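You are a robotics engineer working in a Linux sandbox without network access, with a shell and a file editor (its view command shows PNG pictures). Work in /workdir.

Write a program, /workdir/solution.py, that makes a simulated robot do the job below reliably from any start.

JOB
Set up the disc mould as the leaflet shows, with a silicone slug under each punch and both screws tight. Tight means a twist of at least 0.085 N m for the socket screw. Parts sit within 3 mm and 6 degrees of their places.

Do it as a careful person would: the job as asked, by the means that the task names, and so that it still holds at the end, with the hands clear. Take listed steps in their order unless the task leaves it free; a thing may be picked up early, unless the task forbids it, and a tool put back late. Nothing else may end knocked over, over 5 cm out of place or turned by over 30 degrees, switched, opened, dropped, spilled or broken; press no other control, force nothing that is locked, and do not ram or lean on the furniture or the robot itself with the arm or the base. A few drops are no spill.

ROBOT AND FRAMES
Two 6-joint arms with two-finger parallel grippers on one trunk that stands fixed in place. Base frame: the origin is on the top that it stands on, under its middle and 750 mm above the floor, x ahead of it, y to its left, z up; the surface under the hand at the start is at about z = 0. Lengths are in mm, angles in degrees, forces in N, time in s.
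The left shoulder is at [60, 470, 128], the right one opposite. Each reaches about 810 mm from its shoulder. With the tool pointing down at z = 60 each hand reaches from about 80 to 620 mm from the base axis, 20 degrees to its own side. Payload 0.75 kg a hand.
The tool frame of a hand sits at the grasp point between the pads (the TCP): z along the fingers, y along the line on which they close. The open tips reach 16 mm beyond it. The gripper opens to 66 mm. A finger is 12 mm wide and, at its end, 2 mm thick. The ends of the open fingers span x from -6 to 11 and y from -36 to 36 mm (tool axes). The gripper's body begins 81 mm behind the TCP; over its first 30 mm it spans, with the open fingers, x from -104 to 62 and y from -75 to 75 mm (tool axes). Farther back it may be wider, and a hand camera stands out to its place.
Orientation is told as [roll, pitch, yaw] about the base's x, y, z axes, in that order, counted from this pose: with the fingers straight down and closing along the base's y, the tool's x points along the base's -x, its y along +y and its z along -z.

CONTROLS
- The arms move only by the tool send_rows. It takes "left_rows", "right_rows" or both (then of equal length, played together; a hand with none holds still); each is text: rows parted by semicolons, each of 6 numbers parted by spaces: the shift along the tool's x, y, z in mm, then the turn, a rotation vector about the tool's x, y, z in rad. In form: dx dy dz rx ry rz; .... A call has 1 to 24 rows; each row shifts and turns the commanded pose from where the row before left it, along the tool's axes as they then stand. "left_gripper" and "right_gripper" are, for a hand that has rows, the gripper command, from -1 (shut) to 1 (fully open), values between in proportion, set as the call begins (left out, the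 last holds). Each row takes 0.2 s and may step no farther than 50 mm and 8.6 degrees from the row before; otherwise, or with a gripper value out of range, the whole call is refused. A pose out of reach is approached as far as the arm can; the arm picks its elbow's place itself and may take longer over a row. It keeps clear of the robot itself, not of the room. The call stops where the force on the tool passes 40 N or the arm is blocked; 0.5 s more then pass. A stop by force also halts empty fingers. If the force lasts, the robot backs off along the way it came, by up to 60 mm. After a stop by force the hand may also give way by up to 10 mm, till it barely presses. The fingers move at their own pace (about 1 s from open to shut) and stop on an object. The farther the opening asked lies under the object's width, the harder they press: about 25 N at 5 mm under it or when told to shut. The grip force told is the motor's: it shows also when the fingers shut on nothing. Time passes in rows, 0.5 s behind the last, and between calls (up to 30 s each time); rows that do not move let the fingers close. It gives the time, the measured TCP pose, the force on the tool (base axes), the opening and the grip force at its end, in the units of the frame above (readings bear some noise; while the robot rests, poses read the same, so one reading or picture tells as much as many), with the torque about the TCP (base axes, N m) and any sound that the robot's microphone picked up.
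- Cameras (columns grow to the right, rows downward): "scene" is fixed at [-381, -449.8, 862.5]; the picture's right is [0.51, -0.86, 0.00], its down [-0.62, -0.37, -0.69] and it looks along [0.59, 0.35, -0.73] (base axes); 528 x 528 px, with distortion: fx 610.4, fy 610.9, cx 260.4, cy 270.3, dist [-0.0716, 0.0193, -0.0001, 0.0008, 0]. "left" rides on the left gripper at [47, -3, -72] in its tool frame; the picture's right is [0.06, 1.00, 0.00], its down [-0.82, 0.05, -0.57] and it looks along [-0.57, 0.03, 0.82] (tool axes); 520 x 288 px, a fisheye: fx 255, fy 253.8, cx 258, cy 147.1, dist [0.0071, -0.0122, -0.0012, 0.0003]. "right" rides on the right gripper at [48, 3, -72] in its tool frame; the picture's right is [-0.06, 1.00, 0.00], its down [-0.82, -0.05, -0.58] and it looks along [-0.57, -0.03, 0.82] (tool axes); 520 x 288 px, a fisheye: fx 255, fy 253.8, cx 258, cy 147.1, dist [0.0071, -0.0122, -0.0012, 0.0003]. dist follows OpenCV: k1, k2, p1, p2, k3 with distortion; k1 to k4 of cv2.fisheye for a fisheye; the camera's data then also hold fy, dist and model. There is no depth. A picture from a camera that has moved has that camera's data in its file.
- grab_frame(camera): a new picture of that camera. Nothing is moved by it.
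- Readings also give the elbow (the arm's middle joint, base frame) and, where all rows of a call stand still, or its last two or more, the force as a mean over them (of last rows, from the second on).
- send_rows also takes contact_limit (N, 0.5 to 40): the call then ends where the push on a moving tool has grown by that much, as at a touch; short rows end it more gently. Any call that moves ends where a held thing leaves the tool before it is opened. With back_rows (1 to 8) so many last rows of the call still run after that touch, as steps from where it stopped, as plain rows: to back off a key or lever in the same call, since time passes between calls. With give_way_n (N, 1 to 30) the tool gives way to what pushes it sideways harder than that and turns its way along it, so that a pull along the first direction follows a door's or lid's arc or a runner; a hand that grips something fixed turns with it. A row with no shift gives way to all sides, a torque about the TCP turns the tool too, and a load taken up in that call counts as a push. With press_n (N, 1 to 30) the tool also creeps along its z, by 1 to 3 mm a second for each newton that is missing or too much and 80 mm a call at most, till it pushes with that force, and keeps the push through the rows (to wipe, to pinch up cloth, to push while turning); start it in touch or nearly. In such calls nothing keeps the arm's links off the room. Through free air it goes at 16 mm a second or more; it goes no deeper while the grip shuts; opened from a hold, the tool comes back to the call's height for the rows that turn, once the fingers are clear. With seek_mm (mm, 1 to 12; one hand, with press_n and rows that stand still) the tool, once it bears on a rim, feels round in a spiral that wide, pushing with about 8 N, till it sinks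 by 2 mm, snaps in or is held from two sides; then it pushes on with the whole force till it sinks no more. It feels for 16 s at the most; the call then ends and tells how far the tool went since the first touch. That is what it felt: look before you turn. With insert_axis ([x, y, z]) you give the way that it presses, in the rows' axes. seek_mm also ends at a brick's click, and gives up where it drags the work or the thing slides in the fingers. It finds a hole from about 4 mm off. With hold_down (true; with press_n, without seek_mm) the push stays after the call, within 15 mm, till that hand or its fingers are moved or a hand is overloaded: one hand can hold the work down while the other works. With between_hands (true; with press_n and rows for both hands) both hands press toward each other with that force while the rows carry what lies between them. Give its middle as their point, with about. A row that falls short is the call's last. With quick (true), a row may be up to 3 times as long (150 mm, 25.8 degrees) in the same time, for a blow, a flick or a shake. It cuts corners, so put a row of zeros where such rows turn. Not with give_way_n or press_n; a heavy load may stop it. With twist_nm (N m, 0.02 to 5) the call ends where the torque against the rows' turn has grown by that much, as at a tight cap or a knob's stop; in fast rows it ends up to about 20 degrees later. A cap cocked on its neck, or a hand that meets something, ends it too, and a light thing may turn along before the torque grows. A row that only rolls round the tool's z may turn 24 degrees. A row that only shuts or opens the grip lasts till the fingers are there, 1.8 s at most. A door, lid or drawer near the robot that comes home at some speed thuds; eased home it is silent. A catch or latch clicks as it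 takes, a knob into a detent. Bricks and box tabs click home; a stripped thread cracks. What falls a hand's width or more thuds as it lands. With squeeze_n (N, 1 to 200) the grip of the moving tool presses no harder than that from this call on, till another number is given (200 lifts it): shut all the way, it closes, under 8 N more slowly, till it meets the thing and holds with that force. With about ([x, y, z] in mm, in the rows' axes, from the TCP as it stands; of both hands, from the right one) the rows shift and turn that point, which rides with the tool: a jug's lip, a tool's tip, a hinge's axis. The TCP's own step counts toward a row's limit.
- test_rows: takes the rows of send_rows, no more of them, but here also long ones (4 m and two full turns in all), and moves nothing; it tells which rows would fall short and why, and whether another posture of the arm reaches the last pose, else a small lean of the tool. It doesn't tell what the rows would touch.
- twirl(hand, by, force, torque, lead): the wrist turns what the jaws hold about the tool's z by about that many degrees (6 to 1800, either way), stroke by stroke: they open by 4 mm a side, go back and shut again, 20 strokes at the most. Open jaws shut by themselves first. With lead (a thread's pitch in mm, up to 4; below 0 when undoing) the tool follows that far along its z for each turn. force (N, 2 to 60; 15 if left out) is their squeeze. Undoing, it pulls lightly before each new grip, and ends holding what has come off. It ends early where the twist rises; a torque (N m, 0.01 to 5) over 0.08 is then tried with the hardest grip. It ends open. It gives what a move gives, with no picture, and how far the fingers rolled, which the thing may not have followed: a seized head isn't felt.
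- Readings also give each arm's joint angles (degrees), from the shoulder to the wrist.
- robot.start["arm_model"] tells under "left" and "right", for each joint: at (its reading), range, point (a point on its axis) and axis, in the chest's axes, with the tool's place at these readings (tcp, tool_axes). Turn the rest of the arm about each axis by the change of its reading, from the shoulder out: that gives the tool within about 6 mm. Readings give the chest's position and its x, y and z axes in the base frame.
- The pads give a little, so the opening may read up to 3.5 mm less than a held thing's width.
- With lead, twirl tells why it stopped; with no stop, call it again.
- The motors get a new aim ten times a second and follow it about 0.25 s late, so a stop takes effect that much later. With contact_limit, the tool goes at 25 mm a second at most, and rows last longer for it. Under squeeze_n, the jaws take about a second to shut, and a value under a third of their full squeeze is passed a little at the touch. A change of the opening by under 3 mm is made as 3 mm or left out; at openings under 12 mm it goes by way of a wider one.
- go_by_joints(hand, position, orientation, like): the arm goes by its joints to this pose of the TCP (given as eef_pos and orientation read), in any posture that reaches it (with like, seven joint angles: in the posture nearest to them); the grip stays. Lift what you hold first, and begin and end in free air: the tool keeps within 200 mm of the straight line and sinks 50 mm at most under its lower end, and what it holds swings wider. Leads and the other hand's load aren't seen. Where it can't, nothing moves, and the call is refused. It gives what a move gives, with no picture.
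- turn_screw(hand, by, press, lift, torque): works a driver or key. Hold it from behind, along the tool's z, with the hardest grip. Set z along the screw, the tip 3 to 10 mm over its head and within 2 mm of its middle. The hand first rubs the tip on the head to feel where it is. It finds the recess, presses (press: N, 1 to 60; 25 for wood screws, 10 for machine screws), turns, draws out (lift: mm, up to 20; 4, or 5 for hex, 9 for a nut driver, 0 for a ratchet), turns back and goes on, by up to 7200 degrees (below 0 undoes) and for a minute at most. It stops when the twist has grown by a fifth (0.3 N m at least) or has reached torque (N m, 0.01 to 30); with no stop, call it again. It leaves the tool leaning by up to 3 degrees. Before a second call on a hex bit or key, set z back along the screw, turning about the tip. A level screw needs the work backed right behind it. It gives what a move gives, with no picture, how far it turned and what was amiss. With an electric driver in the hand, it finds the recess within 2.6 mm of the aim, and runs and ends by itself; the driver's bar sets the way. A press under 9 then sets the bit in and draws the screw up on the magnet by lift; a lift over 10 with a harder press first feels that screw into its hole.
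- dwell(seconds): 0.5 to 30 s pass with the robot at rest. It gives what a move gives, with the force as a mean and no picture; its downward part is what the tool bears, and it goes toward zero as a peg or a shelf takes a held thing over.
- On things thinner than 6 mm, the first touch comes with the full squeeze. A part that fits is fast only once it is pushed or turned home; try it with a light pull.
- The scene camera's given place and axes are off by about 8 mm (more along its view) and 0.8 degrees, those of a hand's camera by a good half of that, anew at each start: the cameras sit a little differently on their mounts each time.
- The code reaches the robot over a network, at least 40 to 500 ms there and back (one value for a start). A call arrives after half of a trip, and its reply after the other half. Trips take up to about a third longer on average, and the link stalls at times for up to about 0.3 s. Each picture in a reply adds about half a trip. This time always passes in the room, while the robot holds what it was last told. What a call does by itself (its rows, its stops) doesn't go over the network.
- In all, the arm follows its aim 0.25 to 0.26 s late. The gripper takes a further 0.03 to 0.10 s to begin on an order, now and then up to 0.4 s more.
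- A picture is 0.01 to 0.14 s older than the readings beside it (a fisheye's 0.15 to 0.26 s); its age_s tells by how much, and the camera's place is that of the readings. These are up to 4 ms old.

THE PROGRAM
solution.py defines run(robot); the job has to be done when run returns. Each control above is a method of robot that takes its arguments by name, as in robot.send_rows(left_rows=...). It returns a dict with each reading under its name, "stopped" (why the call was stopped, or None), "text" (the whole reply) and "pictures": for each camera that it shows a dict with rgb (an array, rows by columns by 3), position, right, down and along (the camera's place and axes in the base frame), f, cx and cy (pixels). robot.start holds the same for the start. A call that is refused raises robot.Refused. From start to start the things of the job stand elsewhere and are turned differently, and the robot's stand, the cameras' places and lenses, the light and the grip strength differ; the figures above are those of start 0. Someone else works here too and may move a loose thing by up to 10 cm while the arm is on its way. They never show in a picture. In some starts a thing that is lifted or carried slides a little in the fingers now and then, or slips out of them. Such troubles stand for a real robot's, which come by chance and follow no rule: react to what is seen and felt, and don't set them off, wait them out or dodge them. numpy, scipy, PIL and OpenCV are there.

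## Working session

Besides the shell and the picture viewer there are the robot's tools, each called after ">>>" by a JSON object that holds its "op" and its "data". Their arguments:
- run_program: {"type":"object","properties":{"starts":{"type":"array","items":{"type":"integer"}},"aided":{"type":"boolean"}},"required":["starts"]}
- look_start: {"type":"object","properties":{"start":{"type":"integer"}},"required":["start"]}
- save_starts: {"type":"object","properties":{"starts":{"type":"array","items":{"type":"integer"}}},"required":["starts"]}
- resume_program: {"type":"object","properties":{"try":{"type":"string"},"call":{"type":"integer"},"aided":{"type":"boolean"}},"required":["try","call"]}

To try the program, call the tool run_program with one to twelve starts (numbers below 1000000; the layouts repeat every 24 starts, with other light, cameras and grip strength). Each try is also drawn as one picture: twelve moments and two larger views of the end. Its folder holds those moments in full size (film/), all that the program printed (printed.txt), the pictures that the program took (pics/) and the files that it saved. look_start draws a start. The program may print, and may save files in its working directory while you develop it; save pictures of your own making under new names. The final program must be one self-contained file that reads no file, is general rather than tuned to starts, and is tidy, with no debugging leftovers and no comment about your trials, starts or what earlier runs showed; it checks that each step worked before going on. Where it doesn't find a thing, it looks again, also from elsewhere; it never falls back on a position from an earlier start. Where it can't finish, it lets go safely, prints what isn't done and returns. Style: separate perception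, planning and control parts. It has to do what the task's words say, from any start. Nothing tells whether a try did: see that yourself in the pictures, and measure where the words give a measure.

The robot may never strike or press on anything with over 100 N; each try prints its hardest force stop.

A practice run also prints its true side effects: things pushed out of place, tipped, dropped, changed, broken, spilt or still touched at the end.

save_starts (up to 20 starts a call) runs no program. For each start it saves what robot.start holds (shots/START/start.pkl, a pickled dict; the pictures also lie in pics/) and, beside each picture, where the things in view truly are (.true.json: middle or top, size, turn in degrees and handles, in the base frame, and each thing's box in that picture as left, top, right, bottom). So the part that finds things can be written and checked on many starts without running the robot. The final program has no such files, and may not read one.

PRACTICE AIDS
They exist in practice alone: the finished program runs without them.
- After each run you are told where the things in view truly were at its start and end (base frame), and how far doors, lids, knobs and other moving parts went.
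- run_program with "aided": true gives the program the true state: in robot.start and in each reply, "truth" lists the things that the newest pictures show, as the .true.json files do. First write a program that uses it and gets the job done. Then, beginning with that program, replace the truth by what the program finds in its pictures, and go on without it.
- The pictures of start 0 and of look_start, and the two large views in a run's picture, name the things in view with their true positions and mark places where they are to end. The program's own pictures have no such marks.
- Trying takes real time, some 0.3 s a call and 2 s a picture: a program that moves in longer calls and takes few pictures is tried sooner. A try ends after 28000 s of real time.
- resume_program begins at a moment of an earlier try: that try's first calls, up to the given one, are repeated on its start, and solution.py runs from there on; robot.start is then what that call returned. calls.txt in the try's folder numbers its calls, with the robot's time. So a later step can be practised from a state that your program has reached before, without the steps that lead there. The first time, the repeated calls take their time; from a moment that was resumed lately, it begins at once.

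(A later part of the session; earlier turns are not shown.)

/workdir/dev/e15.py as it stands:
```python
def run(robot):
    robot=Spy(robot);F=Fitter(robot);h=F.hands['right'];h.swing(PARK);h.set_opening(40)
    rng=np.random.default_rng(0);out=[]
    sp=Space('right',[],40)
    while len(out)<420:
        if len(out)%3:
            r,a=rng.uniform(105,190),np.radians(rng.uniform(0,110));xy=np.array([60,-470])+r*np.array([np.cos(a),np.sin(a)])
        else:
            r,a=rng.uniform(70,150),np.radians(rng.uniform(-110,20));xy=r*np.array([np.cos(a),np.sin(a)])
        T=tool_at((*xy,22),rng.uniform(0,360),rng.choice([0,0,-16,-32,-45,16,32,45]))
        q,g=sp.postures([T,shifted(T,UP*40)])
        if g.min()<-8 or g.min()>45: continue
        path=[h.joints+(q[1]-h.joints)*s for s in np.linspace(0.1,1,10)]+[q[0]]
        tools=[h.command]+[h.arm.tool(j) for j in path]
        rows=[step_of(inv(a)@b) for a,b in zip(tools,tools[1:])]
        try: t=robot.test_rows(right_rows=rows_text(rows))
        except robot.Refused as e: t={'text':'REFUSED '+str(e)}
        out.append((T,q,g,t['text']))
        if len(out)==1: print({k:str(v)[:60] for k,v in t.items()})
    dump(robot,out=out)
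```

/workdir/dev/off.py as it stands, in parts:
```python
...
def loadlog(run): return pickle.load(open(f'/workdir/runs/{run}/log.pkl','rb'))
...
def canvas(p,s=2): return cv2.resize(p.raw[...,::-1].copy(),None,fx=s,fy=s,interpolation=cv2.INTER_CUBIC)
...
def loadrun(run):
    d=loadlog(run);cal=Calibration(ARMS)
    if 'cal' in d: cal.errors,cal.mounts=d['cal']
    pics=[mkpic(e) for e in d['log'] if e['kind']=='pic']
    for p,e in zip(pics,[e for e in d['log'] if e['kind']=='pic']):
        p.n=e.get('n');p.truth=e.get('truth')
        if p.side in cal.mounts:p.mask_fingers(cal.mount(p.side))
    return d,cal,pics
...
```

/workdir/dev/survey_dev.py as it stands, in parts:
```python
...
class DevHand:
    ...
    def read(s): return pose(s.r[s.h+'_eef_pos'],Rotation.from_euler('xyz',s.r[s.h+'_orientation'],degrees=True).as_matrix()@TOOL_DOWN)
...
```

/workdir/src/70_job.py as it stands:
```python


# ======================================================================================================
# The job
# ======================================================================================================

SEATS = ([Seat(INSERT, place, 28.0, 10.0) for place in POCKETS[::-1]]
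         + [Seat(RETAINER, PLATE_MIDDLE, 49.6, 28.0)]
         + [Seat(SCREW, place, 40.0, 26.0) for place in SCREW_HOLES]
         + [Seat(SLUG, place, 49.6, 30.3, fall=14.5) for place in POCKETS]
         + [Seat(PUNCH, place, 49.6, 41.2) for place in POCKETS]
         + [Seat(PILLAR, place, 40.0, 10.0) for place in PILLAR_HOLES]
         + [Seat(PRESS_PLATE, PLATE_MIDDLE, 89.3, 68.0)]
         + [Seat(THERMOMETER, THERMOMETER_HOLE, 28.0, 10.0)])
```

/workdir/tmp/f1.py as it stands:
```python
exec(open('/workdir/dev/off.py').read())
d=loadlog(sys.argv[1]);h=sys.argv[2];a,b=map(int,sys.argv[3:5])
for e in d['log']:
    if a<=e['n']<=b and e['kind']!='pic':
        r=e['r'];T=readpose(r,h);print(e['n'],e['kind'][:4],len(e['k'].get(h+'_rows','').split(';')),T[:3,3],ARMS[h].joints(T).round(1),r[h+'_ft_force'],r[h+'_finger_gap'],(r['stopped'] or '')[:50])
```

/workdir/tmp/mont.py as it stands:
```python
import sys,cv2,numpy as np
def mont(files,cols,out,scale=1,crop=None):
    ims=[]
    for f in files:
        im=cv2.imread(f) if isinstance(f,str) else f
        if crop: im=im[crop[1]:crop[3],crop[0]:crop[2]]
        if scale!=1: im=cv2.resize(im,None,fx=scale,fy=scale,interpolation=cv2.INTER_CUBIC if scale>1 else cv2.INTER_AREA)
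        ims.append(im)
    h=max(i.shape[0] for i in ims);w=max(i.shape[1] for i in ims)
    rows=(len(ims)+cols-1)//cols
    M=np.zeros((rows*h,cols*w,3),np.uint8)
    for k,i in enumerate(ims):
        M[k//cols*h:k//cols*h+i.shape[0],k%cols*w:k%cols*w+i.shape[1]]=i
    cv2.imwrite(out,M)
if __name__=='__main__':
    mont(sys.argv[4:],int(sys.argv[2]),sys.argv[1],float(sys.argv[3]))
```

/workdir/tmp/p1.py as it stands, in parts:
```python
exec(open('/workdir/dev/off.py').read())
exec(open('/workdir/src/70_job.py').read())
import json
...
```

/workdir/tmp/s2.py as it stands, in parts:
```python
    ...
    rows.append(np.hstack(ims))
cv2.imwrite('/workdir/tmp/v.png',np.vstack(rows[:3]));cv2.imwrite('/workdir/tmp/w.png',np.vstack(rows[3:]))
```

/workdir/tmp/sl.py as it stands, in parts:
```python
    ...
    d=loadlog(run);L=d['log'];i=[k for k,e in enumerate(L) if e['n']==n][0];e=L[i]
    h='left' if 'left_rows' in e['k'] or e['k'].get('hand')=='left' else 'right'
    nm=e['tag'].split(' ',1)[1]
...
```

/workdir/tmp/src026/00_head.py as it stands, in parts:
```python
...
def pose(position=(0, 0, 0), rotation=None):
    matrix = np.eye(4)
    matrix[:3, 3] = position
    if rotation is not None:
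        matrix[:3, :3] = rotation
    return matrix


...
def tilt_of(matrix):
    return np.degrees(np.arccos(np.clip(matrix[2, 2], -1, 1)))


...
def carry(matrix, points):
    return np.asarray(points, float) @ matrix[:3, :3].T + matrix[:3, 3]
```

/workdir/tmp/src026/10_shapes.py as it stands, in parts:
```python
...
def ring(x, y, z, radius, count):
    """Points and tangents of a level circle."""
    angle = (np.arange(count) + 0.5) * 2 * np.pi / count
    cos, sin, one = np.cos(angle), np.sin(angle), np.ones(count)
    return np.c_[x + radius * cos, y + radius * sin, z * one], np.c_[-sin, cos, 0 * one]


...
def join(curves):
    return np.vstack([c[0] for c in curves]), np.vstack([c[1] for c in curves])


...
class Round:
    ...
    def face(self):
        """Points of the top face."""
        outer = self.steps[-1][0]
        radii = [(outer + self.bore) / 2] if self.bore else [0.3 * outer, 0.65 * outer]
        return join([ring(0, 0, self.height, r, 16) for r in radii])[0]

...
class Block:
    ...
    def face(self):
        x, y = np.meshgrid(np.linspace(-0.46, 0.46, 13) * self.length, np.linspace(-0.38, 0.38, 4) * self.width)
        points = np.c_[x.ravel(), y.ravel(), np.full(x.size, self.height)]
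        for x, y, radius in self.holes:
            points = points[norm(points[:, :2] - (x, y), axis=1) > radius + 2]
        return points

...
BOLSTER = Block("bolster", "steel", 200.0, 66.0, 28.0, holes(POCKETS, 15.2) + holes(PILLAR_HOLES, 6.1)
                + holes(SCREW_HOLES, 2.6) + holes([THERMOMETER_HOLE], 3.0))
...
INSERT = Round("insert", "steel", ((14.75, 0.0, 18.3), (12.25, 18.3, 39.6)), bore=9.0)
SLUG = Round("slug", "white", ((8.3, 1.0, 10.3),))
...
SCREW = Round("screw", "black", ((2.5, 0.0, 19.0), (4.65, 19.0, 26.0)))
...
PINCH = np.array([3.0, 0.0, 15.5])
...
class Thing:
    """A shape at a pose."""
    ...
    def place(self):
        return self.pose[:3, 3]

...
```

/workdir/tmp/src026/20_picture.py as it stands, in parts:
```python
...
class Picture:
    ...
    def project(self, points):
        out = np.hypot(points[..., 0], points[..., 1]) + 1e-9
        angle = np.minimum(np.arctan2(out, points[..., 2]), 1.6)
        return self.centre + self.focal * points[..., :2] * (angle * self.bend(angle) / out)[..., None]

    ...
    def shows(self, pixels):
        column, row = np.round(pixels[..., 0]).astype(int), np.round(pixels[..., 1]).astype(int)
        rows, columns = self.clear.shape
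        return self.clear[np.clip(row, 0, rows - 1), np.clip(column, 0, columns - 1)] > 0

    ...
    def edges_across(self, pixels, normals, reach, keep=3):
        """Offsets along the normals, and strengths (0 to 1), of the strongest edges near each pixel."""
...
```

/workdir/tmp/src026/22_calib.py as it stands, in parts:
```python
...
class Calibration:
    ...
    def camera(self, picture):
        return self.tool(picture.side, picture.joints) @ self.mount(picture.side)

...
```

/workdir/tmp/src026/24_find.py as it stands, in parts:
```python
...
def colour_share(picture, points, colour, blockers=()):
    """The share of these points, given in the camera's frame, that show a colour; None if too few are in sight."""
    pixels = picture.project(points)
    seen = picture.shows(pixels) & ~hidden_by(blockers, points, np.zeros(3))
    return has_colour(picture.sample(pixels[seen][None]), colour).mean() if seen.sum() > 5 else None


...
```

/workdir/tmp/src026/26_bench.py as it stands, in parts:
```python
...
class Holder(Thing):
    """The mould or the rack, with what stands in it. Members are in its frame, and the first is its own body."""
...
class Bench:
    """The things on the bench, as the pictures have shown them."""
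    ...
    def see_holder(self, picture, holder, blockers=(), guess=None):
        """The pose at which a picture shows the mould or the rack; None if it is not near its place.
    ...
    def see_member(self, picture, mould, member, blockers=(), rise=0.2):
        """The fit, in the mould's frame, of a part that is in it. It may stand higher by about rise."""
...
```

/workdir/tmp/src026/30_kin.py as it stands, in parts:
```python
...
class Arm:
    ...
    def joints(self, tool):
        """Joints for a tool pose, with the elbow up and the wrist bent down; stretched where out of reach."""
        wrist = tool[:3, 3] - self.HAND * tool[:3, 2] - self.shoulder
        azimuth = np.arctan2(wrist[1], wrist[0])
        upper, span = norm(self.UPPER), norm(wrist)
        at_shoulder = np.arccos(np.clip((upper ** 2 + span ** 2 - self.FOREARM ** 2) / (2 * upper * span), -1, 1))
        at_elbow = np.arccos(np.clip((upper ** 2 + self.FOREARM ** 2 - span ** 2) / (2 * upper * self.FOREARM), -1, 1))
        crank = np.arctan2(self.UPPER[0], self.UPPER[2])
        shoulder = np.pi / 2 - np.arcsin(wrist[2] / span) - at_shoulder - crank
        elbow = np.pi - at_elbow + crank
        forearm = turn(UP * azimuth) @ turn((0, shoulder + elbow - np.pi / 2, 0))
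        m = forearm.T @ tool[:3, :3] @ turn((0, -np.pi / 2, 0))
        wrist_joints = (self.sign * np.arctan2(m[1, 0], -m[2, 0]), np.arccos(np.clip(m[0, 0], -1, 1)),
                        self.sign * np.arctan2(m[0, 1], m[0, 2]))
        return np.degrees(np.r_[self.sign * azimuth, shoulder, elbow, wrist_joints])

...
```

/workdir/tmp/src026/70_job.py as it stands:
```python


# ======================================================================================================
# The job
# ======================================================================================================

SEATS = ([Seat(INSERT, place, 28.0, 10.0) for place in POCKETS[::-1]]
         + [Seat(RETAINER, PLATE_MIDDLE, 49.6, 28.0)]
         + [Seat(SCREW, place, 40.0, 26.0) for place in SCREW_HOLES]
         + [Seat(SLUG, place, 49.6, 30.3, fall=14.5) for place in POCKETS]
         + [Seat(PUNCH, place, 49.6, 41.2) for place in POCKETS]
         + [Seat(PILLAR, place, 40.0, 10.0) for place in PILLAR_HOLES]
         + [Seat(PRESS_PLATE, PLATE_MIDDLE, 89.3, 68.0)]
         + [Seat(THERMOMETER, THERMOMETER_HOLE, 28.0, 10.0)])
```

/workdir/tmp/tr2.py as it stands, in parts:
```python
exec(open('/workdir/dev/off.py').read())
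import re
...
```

```bash
cd /workdir && cat > tmp/ck.py <<'E'
exec(open('/workdir/dev/off.py').read())
exec(open('/workdir/src/70_job.py').read())
import re
ims=[]
for s in (1,3,4,5,7,8,10,11):
    run='026_start%d'%s;d,cal,pics=loadrun(run);B=d['B']
    ns=[int(l.split()[0]) for l in open(f'/workdir/runs/{run}/notes.txt') if ' check ' in l]
    ps=[p for p in pics if p.n in ns and p.tag=='6 slug']
    row=[]
    for p in ps[:2]:
        C=cal.camera(p);c=p.project(carry(inv(C)@B,[[-30,0,49]]))[0];sc=4
        im=cv2.getRectSubPix(canvas(p,sc),(120*sc,80*sc),(float(c[0]*sc),float(c[1]*sc)));cv2.putText(im,f'{s}:{p.n}',(5,20),0,.7,(0,255,255),2);ims.append(im)
cv2.imwrite('/workdir/tmp/v.png',np.vstack([np.hstack(ims[i:i+4]) for i in range(0,len(ims),4)]))
E
python tmp/ck.py
```

```text
(no output)
```

View /workdir/tmp/v.png

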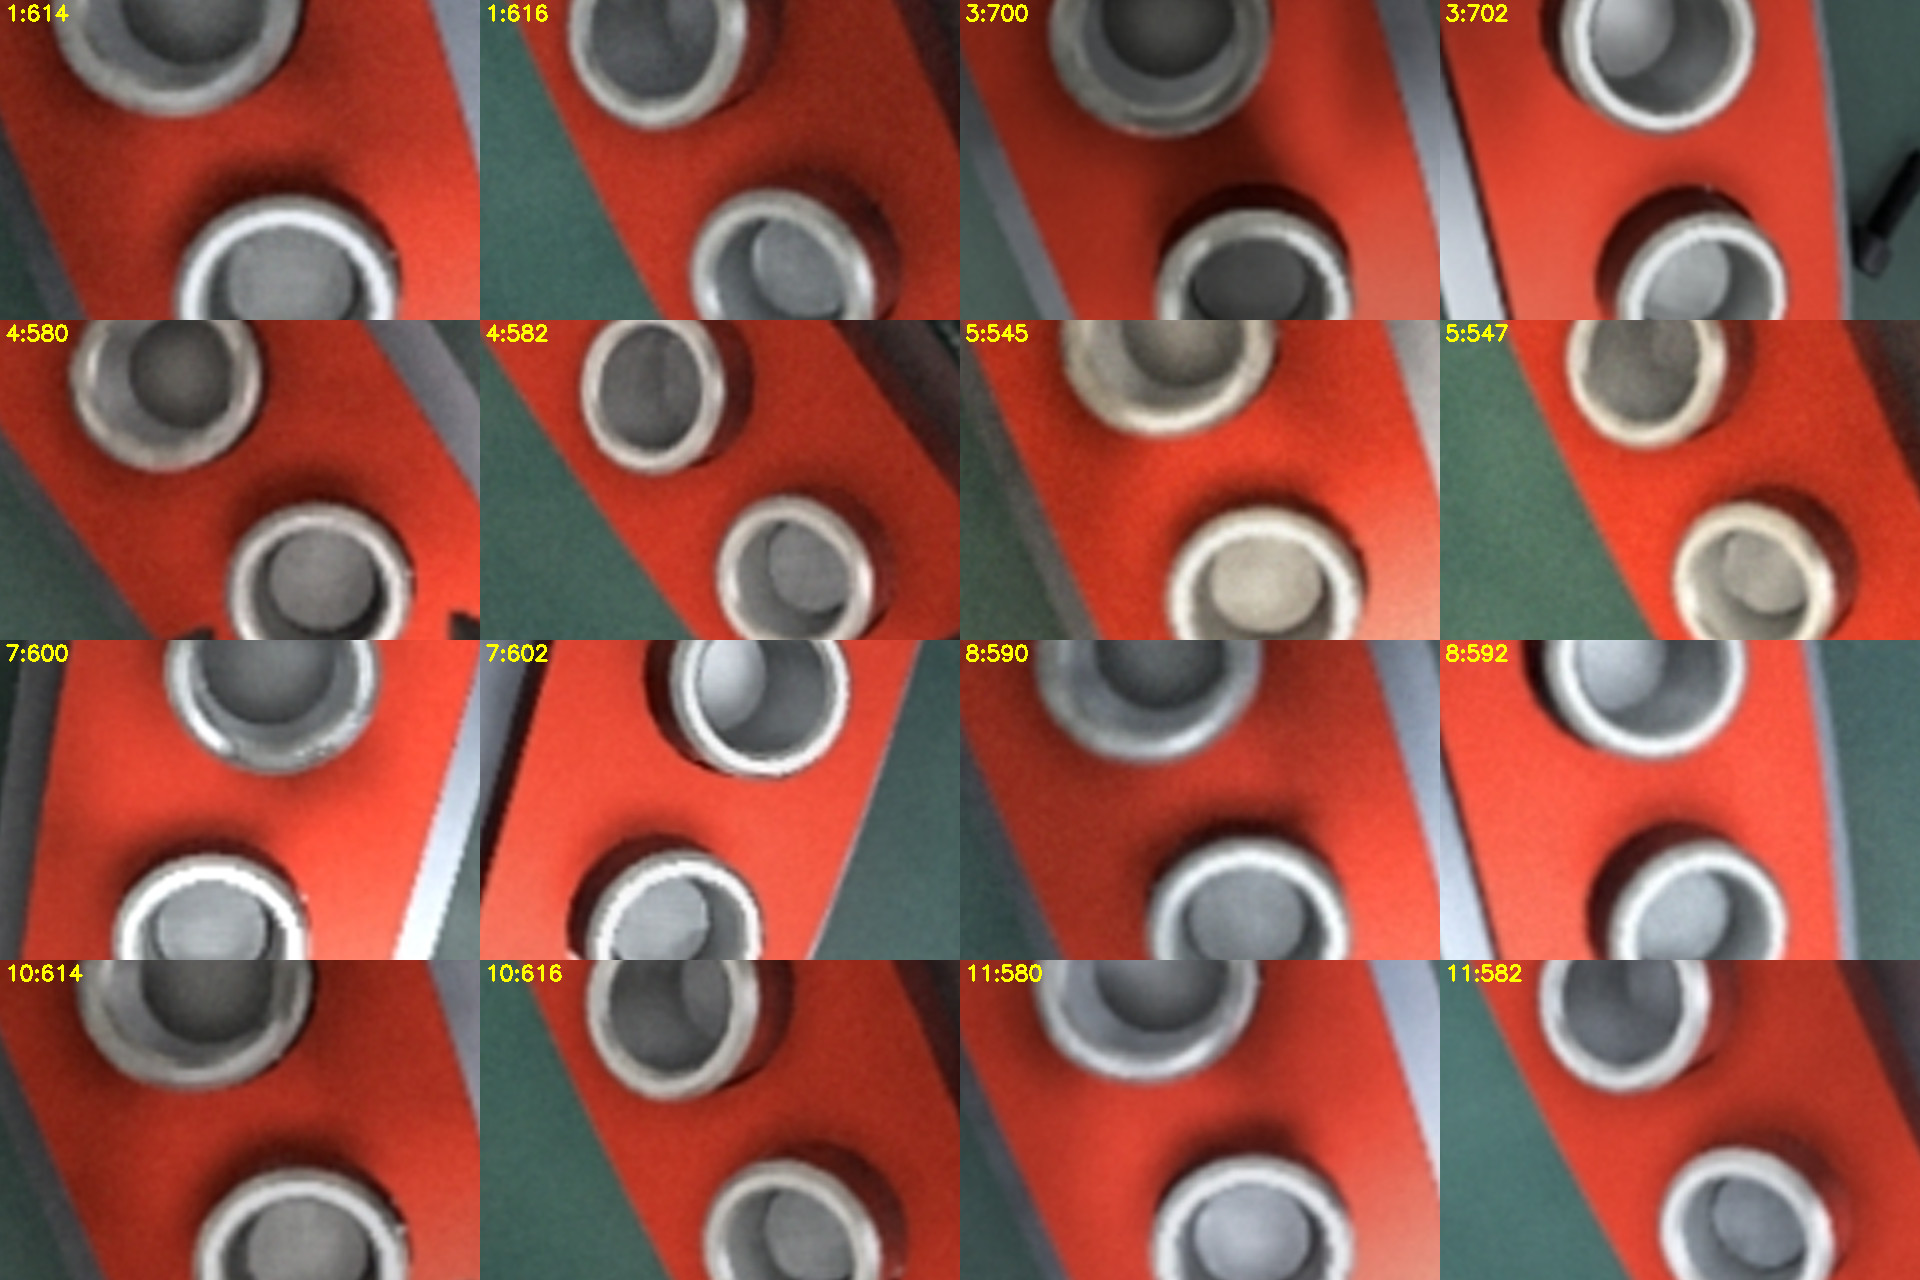

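```bash
cd /workdir && cat > tmp/ck2.py <<'E'
exec(open('/workdir/dev/off.py').read())
exec(open('/workdir/src/70_job.py').read())
def note(*a): pass
DEG=1
res=[]
for s in (1,3,4,5,7,8,10,11):
    run='026_start%d'%s;d,cal,pics=loadrun(run)
    ns=[int(l.split()[0]) for l in open(f'/workdir/runs/{run}/notes.txt') if ' check ' in l]
    for p in [p for p in pics if p.n in ns and p.tag in('5 screw','6 slug','7 slug')]:
        k=int(p.tag.split()[0])
        b=Bench(cal);b.mould=Holder(BOLSTER,d['B'].copy(),[Thing(BOLSTER,pose())]+[Thing(t.shape,t.at(t.home if t.shape is not SCREW else 20)) for t in SEATS[:6]])
        M=b.see_holder(p,b.mould)
        if M is None: continue
        C=cal.camera(p)
        for j,seat in enumerate(SEATS[6:9]):
            ins=[m for m in b.mould.members if m.shape is INSERT and m.place[0]==seat.place[0]][0]
            f=b.see_member(p,M,ins)
            cp=inv(C)@M@f.pose;eye=inv(cp)[:3,3];ang=np.degrees(np.arctan2(norm(eye[:2]),eye[2]-39.6))
            if ang>27 or not p.shows(p.project(carry(cp,ring(0,0,39.6,12,12)[0]))).all(): continue
            out=[]
            for r,z in((7.6,31),(8.3,30),(9,20)):
                pts,tan=ring(0,0,z,r,48)
                at=pts+(eye-pts)*((39.6-z)/(eye[2]-z));vis=norm(at[:,:2],axis=1)<8
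                px=p.project(carry(cp,pts[vis]));al=p.project(carry(cp,pts[vis]+.1*tan[vis]))-px;nr=al[:,::-1]*(1,-1)/norm(al,axis=1,keepdims=True)
                o,st=p.edges_across(px,nr,3);out.append((st*np.exp(-.5*o**2)).max(1).mean())
            res.append((6+j<=k,round(ang),*np.round(out,2).tolist(),s,p.n))
for r in sorted(res):print(r)
E
python tmp/ck2.py | awk '{printf "%s  ", $0; if (NR%3==0) print ""}'
```

```text
(False, 10, 0.42, 0.27, 0.87, 4, 613)  (False, 10, 0.45, 0.26, 0.77, 3, 734)  (False, 11, 0.47, 0.27, 0.91, 4, 580)  
(False, 14, 0.51, 0.43, 0.9, 4, 615)  (False, 20, 0.35, 0.19, 0.86, 3, 736)  (True, 15, 0.78, 0.35, 0.42, 4, 580)  
(True, 18, 0.63, 0.76, 0.48, 7, 632)  (True, 18, 0.69, 0.37, 0.32, 1, 649)  (True, 18, 0.74, 0.55, 0.28, 10, 614)  
(True, 19, 0.65, 0.38, 0.45, 5, 610)  (True, 19, 0.69, 0.35, 0.33, 5, 545)  (True, 19, 0.74, 0.63, 0.38, 11, 626)  
(True, 19, 0.86, 0.64, 0.39, 7, 600)  (True, 19, 0.9, 0.68, 0.4, 1, 614)  (True, 20, 0.74, 0.51, 0.33, 8, 590)  
(True, 20, 0.89, 0.66, 0.41, 11, 580)  (True, 21, 0.7, 0.58, 0.35, 8, 662)  (True, 22, 0.8, 0.71, 0.41, 3, 734)  
(True, 23, 0.46, 0.45, 0.32, 3, 700)  (True, 25, 0.79, 0.7, 0.47, 10, 647)  (True, 26, 0.83, 0.58, 0.48, 4, 615)  
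```

```bash
cd /workdir && cat > tmp/ck3.py <<'E'
exec(open('/workdir/dev/off.py').read())
exec(open('/workdir/src/70_job.py').read())
def note(*a): pass
DEG=1
R={}
for s in (1,4,5,7,8):
    run='026_start%d'%s;d,cal,pics=loadrun(run)
    ns=[int(l.split()[0]) for l in open(f'/workdir/runs/{run}/notes.txt') if ' check ' in l]
    for p in [p for p in pics if p.n in ns]:
        k=int(p.tag.split()[0]);C=cal.camera(p)
        mem=lambda t,j:Thing(t.shape,t.at(20 if t.shape is SCREW and k>5 else t.home))
        b=Bench(cal);b.mould=Holder(BOLSTER,d['B'].copy(),[Thing(BOLSTER,pose())]+[mem(t,j) for j,t in enumerate(SEATS[:k+1])])
        M=b.see_holder(p,b.mould)
        if M is None: print('no mould',s,p.n);continue
        for j in range(k,min(k+4,16)):
            if SEATS[j].shape is SLUG: continue
            m=b.mould.members[-1] if j==k else mem(SEATS[j],j)
            f=b.see_member(p,M,m,rise=5.0)
            if f.seen<.35: continue
            cs=colour_share(p,carry(inv(C)@M@f.pose,m.shape.face()),m.shape.colour)
            R.setdefault((m.shape.name,j==k),[]).append((f.score,f.seen,(f.pose-m.pose)[2,3],tilt_of(f.pose),-1 if cs is None else cs))
for k in sorted(R):
    a=np.array(R[k]);print(k,len(a),' | '.join(str(np.percentile(a[:,i],(0,15,50,85,100)).round(2)) for i in (0,2,3,4)))
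E
python tmp/ck3.py
```

```text
('insert', False) 19 [0.17 0.22 0.28 0.59 0.66] | [-4.48  1.01  1.62  6.5  13.66] | [0.12 0.35 0.6  1.36 2.36] | [0.83 0.87 1.   1.   1.  ]
('insert', True) 30 [0.59 0.69 0.78 0.85 0.89] | [-0.61 -0.46 -0.08  0.77  2.84] | [0.03 0.1  0.17 0.39 1.96] | [1. 1. 1. 1. 1.]
('pillar', False) 21 [0.12 0.17 0.22 0.26 0.42] | [-1.24  0.39  3.66  9.43 11.17] | [0.07 0.18 0.54 0.82 1.27] | [0. 0. 0. 1. 1.]
('pillar', True) 20 [0.75 0.77 0.8  0.86 0.89] | [-2.26 -2.02 -1.3  -0.22  2.05] | [0.02 0.17 0.28 0.48 0.77] | [1. 1. 1. 1. 1.]
('press plate', False) 22 [0.15 0.17 0.25 0.35 0.46] | [-3.32 -1.66  4.96 10.59 11.83] | [0.11 0.47 0.81 1.09 1.24] | [0.  0.  0.  0.  0.1]
('press plate', True) 10 [0.88 0.89 0.91 0.94 0.96] | [-0.03  0.    0.15  0.28  0.4 ] | [0.18 0.25 0.28 0.36 0.54] | [1. 1. 1. 1. 1.]
('punch', False) 64 [0.27 0.32 0.39 0.49 0.63] | [-4.9  -2.61 -0.44  4.53 10.98] | [0.03 0.44 0.87 1.39 2.98] | [0.   0.   0.12 0.34 0.69]
('punch', True) 30 [0.71 0.77 0.82 0.87 0.97] | [-1.43 -0.57  0.15  1.8   5.4 ] | [0.08 0.39 0.63 1.38 2.2 ] | [1. 1. 1. 1. 1.]
('retainer plate', False) 17 [0.26 0.28 0.33 0.41 0.44] | [ 0.28  8.3  10.89 11.6  11.86] | [0.18 0.6  0.89 1.7  2.45] | [0. 0. 0. 0. 0.]
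('retainer plate', True) 6 [0.88 0.89 0.93 0.95 0.96] | [0.01 0.04 0.09 0.26 0.33] | [0.18 0.19 0.26 0.37 0.4 ] | [1. 1. 1. 1. 1.]
('screw', False) 24 [0.12 0.18 0.3  0.37 0.47] | [-2.01  1.58  3.12  6.97 14.15] | [0.07 0.12 0.6  1.6  2.07] | [0.   0.92 1.   1.   1.  ]
('screw', True) 20 [0.32 0.63 0.84 0.88 0.92] | [-1.26 -0.89 -0.27  2.17 11.42] | [0.12 0.33 0.5  0.89 2.05] | [0.06 0.69 1.   1.   1.  ]
('thermometer', False) 10 [0.18 0.21 0.24 0.32 0.38] | [-3.23  1.55  3.78  8.32 13.97] | [0.26 0.47 0.81 1.66 1.97] | [0.   0.   0.16 0.86 0.94]
('thermometer', True) 10 [0.67 0.67 0.74 0.83 0.87] | [-0.68 -0.45 -0.01  0.82  1.67] | [0.82 0.99 2.01 2.32 2.43] | [0.97 0.97 0.97 1.   1.  ]
```

```bash
cd /workdir && awk '/== 4 screw/,/== 5 screw/' runs/026_start3/notes.txt | cut -c1-170; python tmp/f1.py 026_start3 right 300 319 | cut -c1-130; for s in 7 8 10; do grep -h -A3 "sunk to 2[5-9]" runs/026_start$s/notes.txt | grep -v group | cut -c1-150 | head -12; done
```

```text
 281 == 4 screw
 283  take screw right 0 60.0 [ 280.64 -105.73   13.  ]
 287   group rack 0.88 0.30 [-0.24 -0.25  0.61  0.13 -0.26  0.04]
 287   spare screw 0.82 0.67 [-0.03  0.16  0.01]
 289   spare screw 0.71 0.64 [ 0.09 -0.12  0.04]
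 295   shut 8.5 32.9 [-0.77  0.34 -0.3 ]
 297   held 0.73 0.62 [-0.26 -0.16 -0.03  0.45 -2.46  0.  ] slid 0.74 [ 0.13 -0.16 -0.69  0.85 -3.13  0.  ] 8.4
 300   held 0.79 0.62 [-0.4  -0.15 -0.11  0.39 -1.92  0.  ] slid 0.82 [ 0.25 -0.15 -1.25  0.71 -2.61  0.  ] 8.4
 300   group bolster 0.80 0.39 [ 0.02  0.12 -0.16  0.49 -0.21 -0.03]
 300   target 0.92 0.30 [0.38 0.   0.03]
 302   held 0.81 0.62 [-0.39 -0.15 -0.11  0.41 -1.44  0.  ] slid 0.81 [ 0.04 -0.14 -0.88  0.69 -1.89  0.  ] 8.4
 302   group bolster 0.79 0.36 [-0.26  0.5   0.6   0.63 -0.08 -0.06]
 302   target 0.91 0.27 [0.43 0.01 0.04]
 302   peck (0, 0) [ 1.12  1.2   9.3  -0.24 -0.   -0.05]
 303      gap 9.3 miss 0.9 down 3.0 lag -inf [0.03 0.4  4.7 ] 1.6
 304      gap 4.7 miss 0.4 down 2.2 lag 1.4 [-0.12  0.37  3.91] 3.2
 305      gap 3.9 miss 0.4 down 1.7 lag 1.9 [-0.8   0.07  2.71] 2.9
 306      gap 2.7 miss 0.9 down 0.0 lag -1.4 [ 0.55 -0.29  1.28] 2.4
 307      gap 1.3 miss 0.7 down 0.0 lag -2.8 [ 0.77 -1.02 -0.26] -0.8
 308      gap -0.3 miss 1.2 down 0.0 lag -3.3 [ 0.27 -0.98 -0.77] 0.7
 309      gap -0.8 miss 0.9 down 1.7 lag -1.8 [ 0.1   0.39 -0.94] 2.3
 310      gap -0.9 miss 0.6 down 1.7 lag -1.5 [-0.37 -0.01 -2.34] 1.0
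 311      gap -2.3 miss 0.5 down 1.7 lag -1.2 [-0.5  -0.22 -3.76] 0.9
 317      sunk 4.2 lag 3.9 10.9
 317   sunk to 28.2
 320   group bolster 0.72 0.42 [-0.37  0.62 -0.65  0.83  0.19  0.15]
 320   check 0.27 0.67 [-0.02  0.01 -0.95  0.11  0.14 -0.  ] []
 322   group bolster 0.65 0.35 [-0.01  0.35  0.47  0.22  0.14  0.05]
 322   check 0.29 0.62 [ 0.04 -0.05  1.15  0.25  0.16  0.  ] []
 322 == 5 screw
301 send 3 [136.6  12.1  81.4] [82.  32.5 70.8 -2.5 81.1  4. ] [0.9, 3.4, 2.6] 8.4 
303 send 1 [135.4  11.6  76.9] [82.2 32.8 71.1 -2.8 80.9  3.8] [-0.8, -3.6, 1.6] 8.4 
304 send 1 [135.3  11.6  76.1] [82.2 33.  71.  -2.7 80.9  3.7] [0.3, -0.5, 3.2] 8.4 
305 send 1 [134.7  11.4  74.9] [82.2 33.1 71.  -2.5 80.9  3.7] [0.3, -0.6, 2.9] 8.4 
306 send 1 [136.   11.1  73.5] [82.1 33.2 71.1 -2.6 80.9  3.8] [-0.2, 1.5, 2.4] 8.4 
307 send 1 [136.2  10.5  72. ] [82.1 33.4 71.2 -2.7 80.9  3.9] [-1.3, -9.1, -0.8] 8.4 
308 send 1 [135.7  10.6  71.5] [82.2 33.5 71.1 -2.7 80.9  3.8] [-1.8, -7.7, 0.7] 8.4 
309 send 1 [135.5  11.8  71.3] [82.2 33.5 71.1 -2.7 80.6  3.8] [-0.6, -0.8, 2.3] 8.4 
310 send 1 [135.1  11.5  69.9] [82.2 33.6 71.1 -2.6 80.6  3.8] [-1.4, -6.0, 1.0] 8.4 
311 send 1 [135.   11.4  68.5] [82.2 33.8 71.  -2.6 80.7  3.8] [-0.3, -4.0, 0.9] 8.4 
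312 send 1 [135.1  11.9  68. ] [82.2 33.8 71.1 -2.6 80.4  3.8] [1.1, 1.8, 4.1] 8.4 
313 send 1 [134.6  11.9  65.3] [82.2 34.  71.3 -2.4 80.1  3.8] [-0.1, 2.2, 3.3] 8.4 
314 send 1 [134.1  11.4  62.8] [82.2 34.1 71.6 -2.4 79.8  3.8] [1.1, 2.1, 3.9] 8.4 
315 send 1 [134.4  11.6  60.5] [82.2 34.3 71.8 -2.4 79.5  3.8] [0.9, -1.0, 6.4] 8.4 
316 send 1 [134.4  12.   60.5] [82.2 34.3 71.8 -2.4 79.4  3.8] [2.2, 2.2, 9.3] 8.4 
317 send 1 [134.6  12.6  60.4] [82.2 34.2 71.9 -2.4 79.   3.8] [1.0, 2.7, 10.9] 8.4 
318 send 1 [134.2  11.8  55.6] [82.2 34.6 72.3 -2.4 78.6  3.9] [-0.2, -2.8, 2.6] 17.6 
319 send 6 [133.3  11.7  85.5] [82.3 33.1 69.  -2.4 83.6  4.1] [0.3, 1.0, -5.2] 17.4 
 255   sunk to 28.2
 258   check 0.92 0.41 [ 0.17 -0.31  0.06 -0.08  0.24 -0.23] [([28.0, 40.0], 0, -121.0)]
--
 294   sunk to 26.9
 297   check 0.40 0.71 [-0.23  0.38  9.47 -1.78 -1.01 -0.  ] [([26.0, 55.0], 14, -79.0)]
--
 327   sunk to 27.7
 330   check 0.87 0.69 [ 0.14  0.05 -0.04 -0.47  0.13 -0.  ] []
 249   sunk to 29.0
 252   check 0.88 0.40 [ 0.37  0.27  0.24 -0.17  0.1  -0.18] [([28.0, 40.0], 0, -88.0)]
--
 289   sunk to 27.0
 292   check 0.32 0.64 [-0.    0.08  0.96 -0.4  -0.19  0.  ] [([25.0, 53.0], 12, -64.0)]
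--
 329   sunk to 25.7
 332   check 0.83 0.67 [ 0.07  0.05  0.14 -0.31 -0.14  0.  ] []
 248   sunk to 27.7
 251   check 0.96 0.39 [ 0.28 -0.08  0.01 -0.26 -0.09 -0.37] [([28.0, 40.0], 0, -94.0)]
--
 288   sunk to 27.8
 291   check 0.67 0.67 [-0.26  0.52  6.08 -1.93 -0.76 -0.  ] [([25.0, 53.0], 12, -48.0)]
--
 324   sunk to 26.9
 327   check 0.87 0.69 [ 0.24  0.15 -0.53 -0.53  0.74 -0.  ] []
```

```bash
cd /workdir
python - <<'E'
exec(open('/workdir/dev/off.py').read())
for s in range(1,13):
    d=loadlog('026_start%d'%s)
    for e in d['log']:
        if e['kind']!='pic':
            t=e['r']['text'];i=t.find('out of reach')
            if i>0 and not(s==11 and e['tag']=='8 slug'): print(s,e['n'],e['tag'],len(e['k'].get('right_rows',e['k'].get('left_rows','')).split(';')),t[i+45:i+150].split('\n')[0])
E
grep -h "held" runs/026_start*/notes.txt | awk '{k=int($NF/3)*3; n[k]++; if(!(k in m)||$3<m[k])m[k]=$3; s[k]+=$3} END{for(k in n)print k,n[k],m[k],s[k]/n[k]}'; grep -h "spare" runs/026_start*/notes.txt | awk '{k=$3; v=($4=="plate")?$5:$4; n[k]++; if(v>0.35&&(!(k in m)||v<m[k]))m[k]=v; s[k]+=v} END{for(k in n)print k,n[k],m[k],s[k]/n[k]}'
```

```text
3 470 5 screw 24 n: row 1 (row 1: joint 6 at its end (1 is at the shoulder); short by 3.0 mm and 1.0 degrees)
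3 476 5 screw 24 n: row 1 (row 1: joint 6 at its end (1 is at the shoulder); short by 1.0 mm and 5.0 degrees)
3 477 5 screw 7 n: row 1 (row 1: joint 6 at its end (1 is at the shoulder); short by 2.0 mm and 7.0 degrees)
3 479 5 screw 16 n: row 5 (row 5: the arm would meet the robot's body; short by 0.0 mm and 6.0 degrees)
3 480 5 screw 24 n: row 1 (row 1: the arm would meet the robot's body; short by 1.0 mm and 8.0 degrees)
3 482 5 screw 24 n: row 7 (row 7: joint 6 at its end (1 is at the shoulder); short by 2.0 mm and 3.0 degrees)
3 486 5 screw 24 n: row 2 (row 2: joint 6 at its end (1 is at the shoulder); short by 6.0 mm and 2.0 degrees)
3 492 5 screw 24 n: row 1 (row 1: joint 6 at its end (1 is at the shoulder); short by 2.0 mm and 6.0 degrees)
3 493 5 screw 7 n: row 1 (row 1: joint 6 at its end (1 is at the shoulder); short by 1.0 mm and 7.0 degrees)
3 495 5 screw 16 n: row 6 (row 6: the arm would meet the robot's body; short by 1.0 mm and 15.0 degrees)
3 496 5 screw 24 n: row 1 (row 1: the arm would meet the robot's body; short by 2.0 mm and 8.0 degrees)
3 502 5 screw 24 n: row 4 (row 4: joint 6 at its end (1 is at the shoulder); short by 5.0 mm and 2.0 degrees)
3 503 5 screw 18 n: row 2 (row 2: joint 6 at its end (1 is at the shoulder); short by 3.0 mm and 2.0 degrees)
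3 508 5 screw 24 n: row 1 (row 1: joint 6 at its end (1 is at the shoulder); short by 1.0 mm and 6.0 degrees)
3 509 5 screw 7 n: row 1 (row 1: joint 6 at its end (1 is at the shoulder); short by 1.0 mm and 7.0 degrees)
3 511 5 screw 16 n: row 1 (row 1: the arm would meet the robot's body; short by 6.0 mm and 11.0 degrees)
3 512 5 screw 24 n: row 1 (row 1: the arm would meet the robot's body; short by 4.0 mm and 8.0 degrees)
0 5 Bump 0
6 64 0.63 0.730937
9 63 0.70 0.860952
12 143 0.55 0.732587
21 140 0.48 0.758357
24 76 0.51 0.693684
27 34 0.37 0.780882
48 68 0.22 0.895735
insert 70 0.64 0.722714
press 24 0.91 0.947083
pillar 44 0.62 0.795
thermometer 22 0.63 0.721818
punch 67 0.55 0.746119
retainer 23 0.92 0.912174
slug 71 0.76 0.85
screw 44 0.71 0.787273
```

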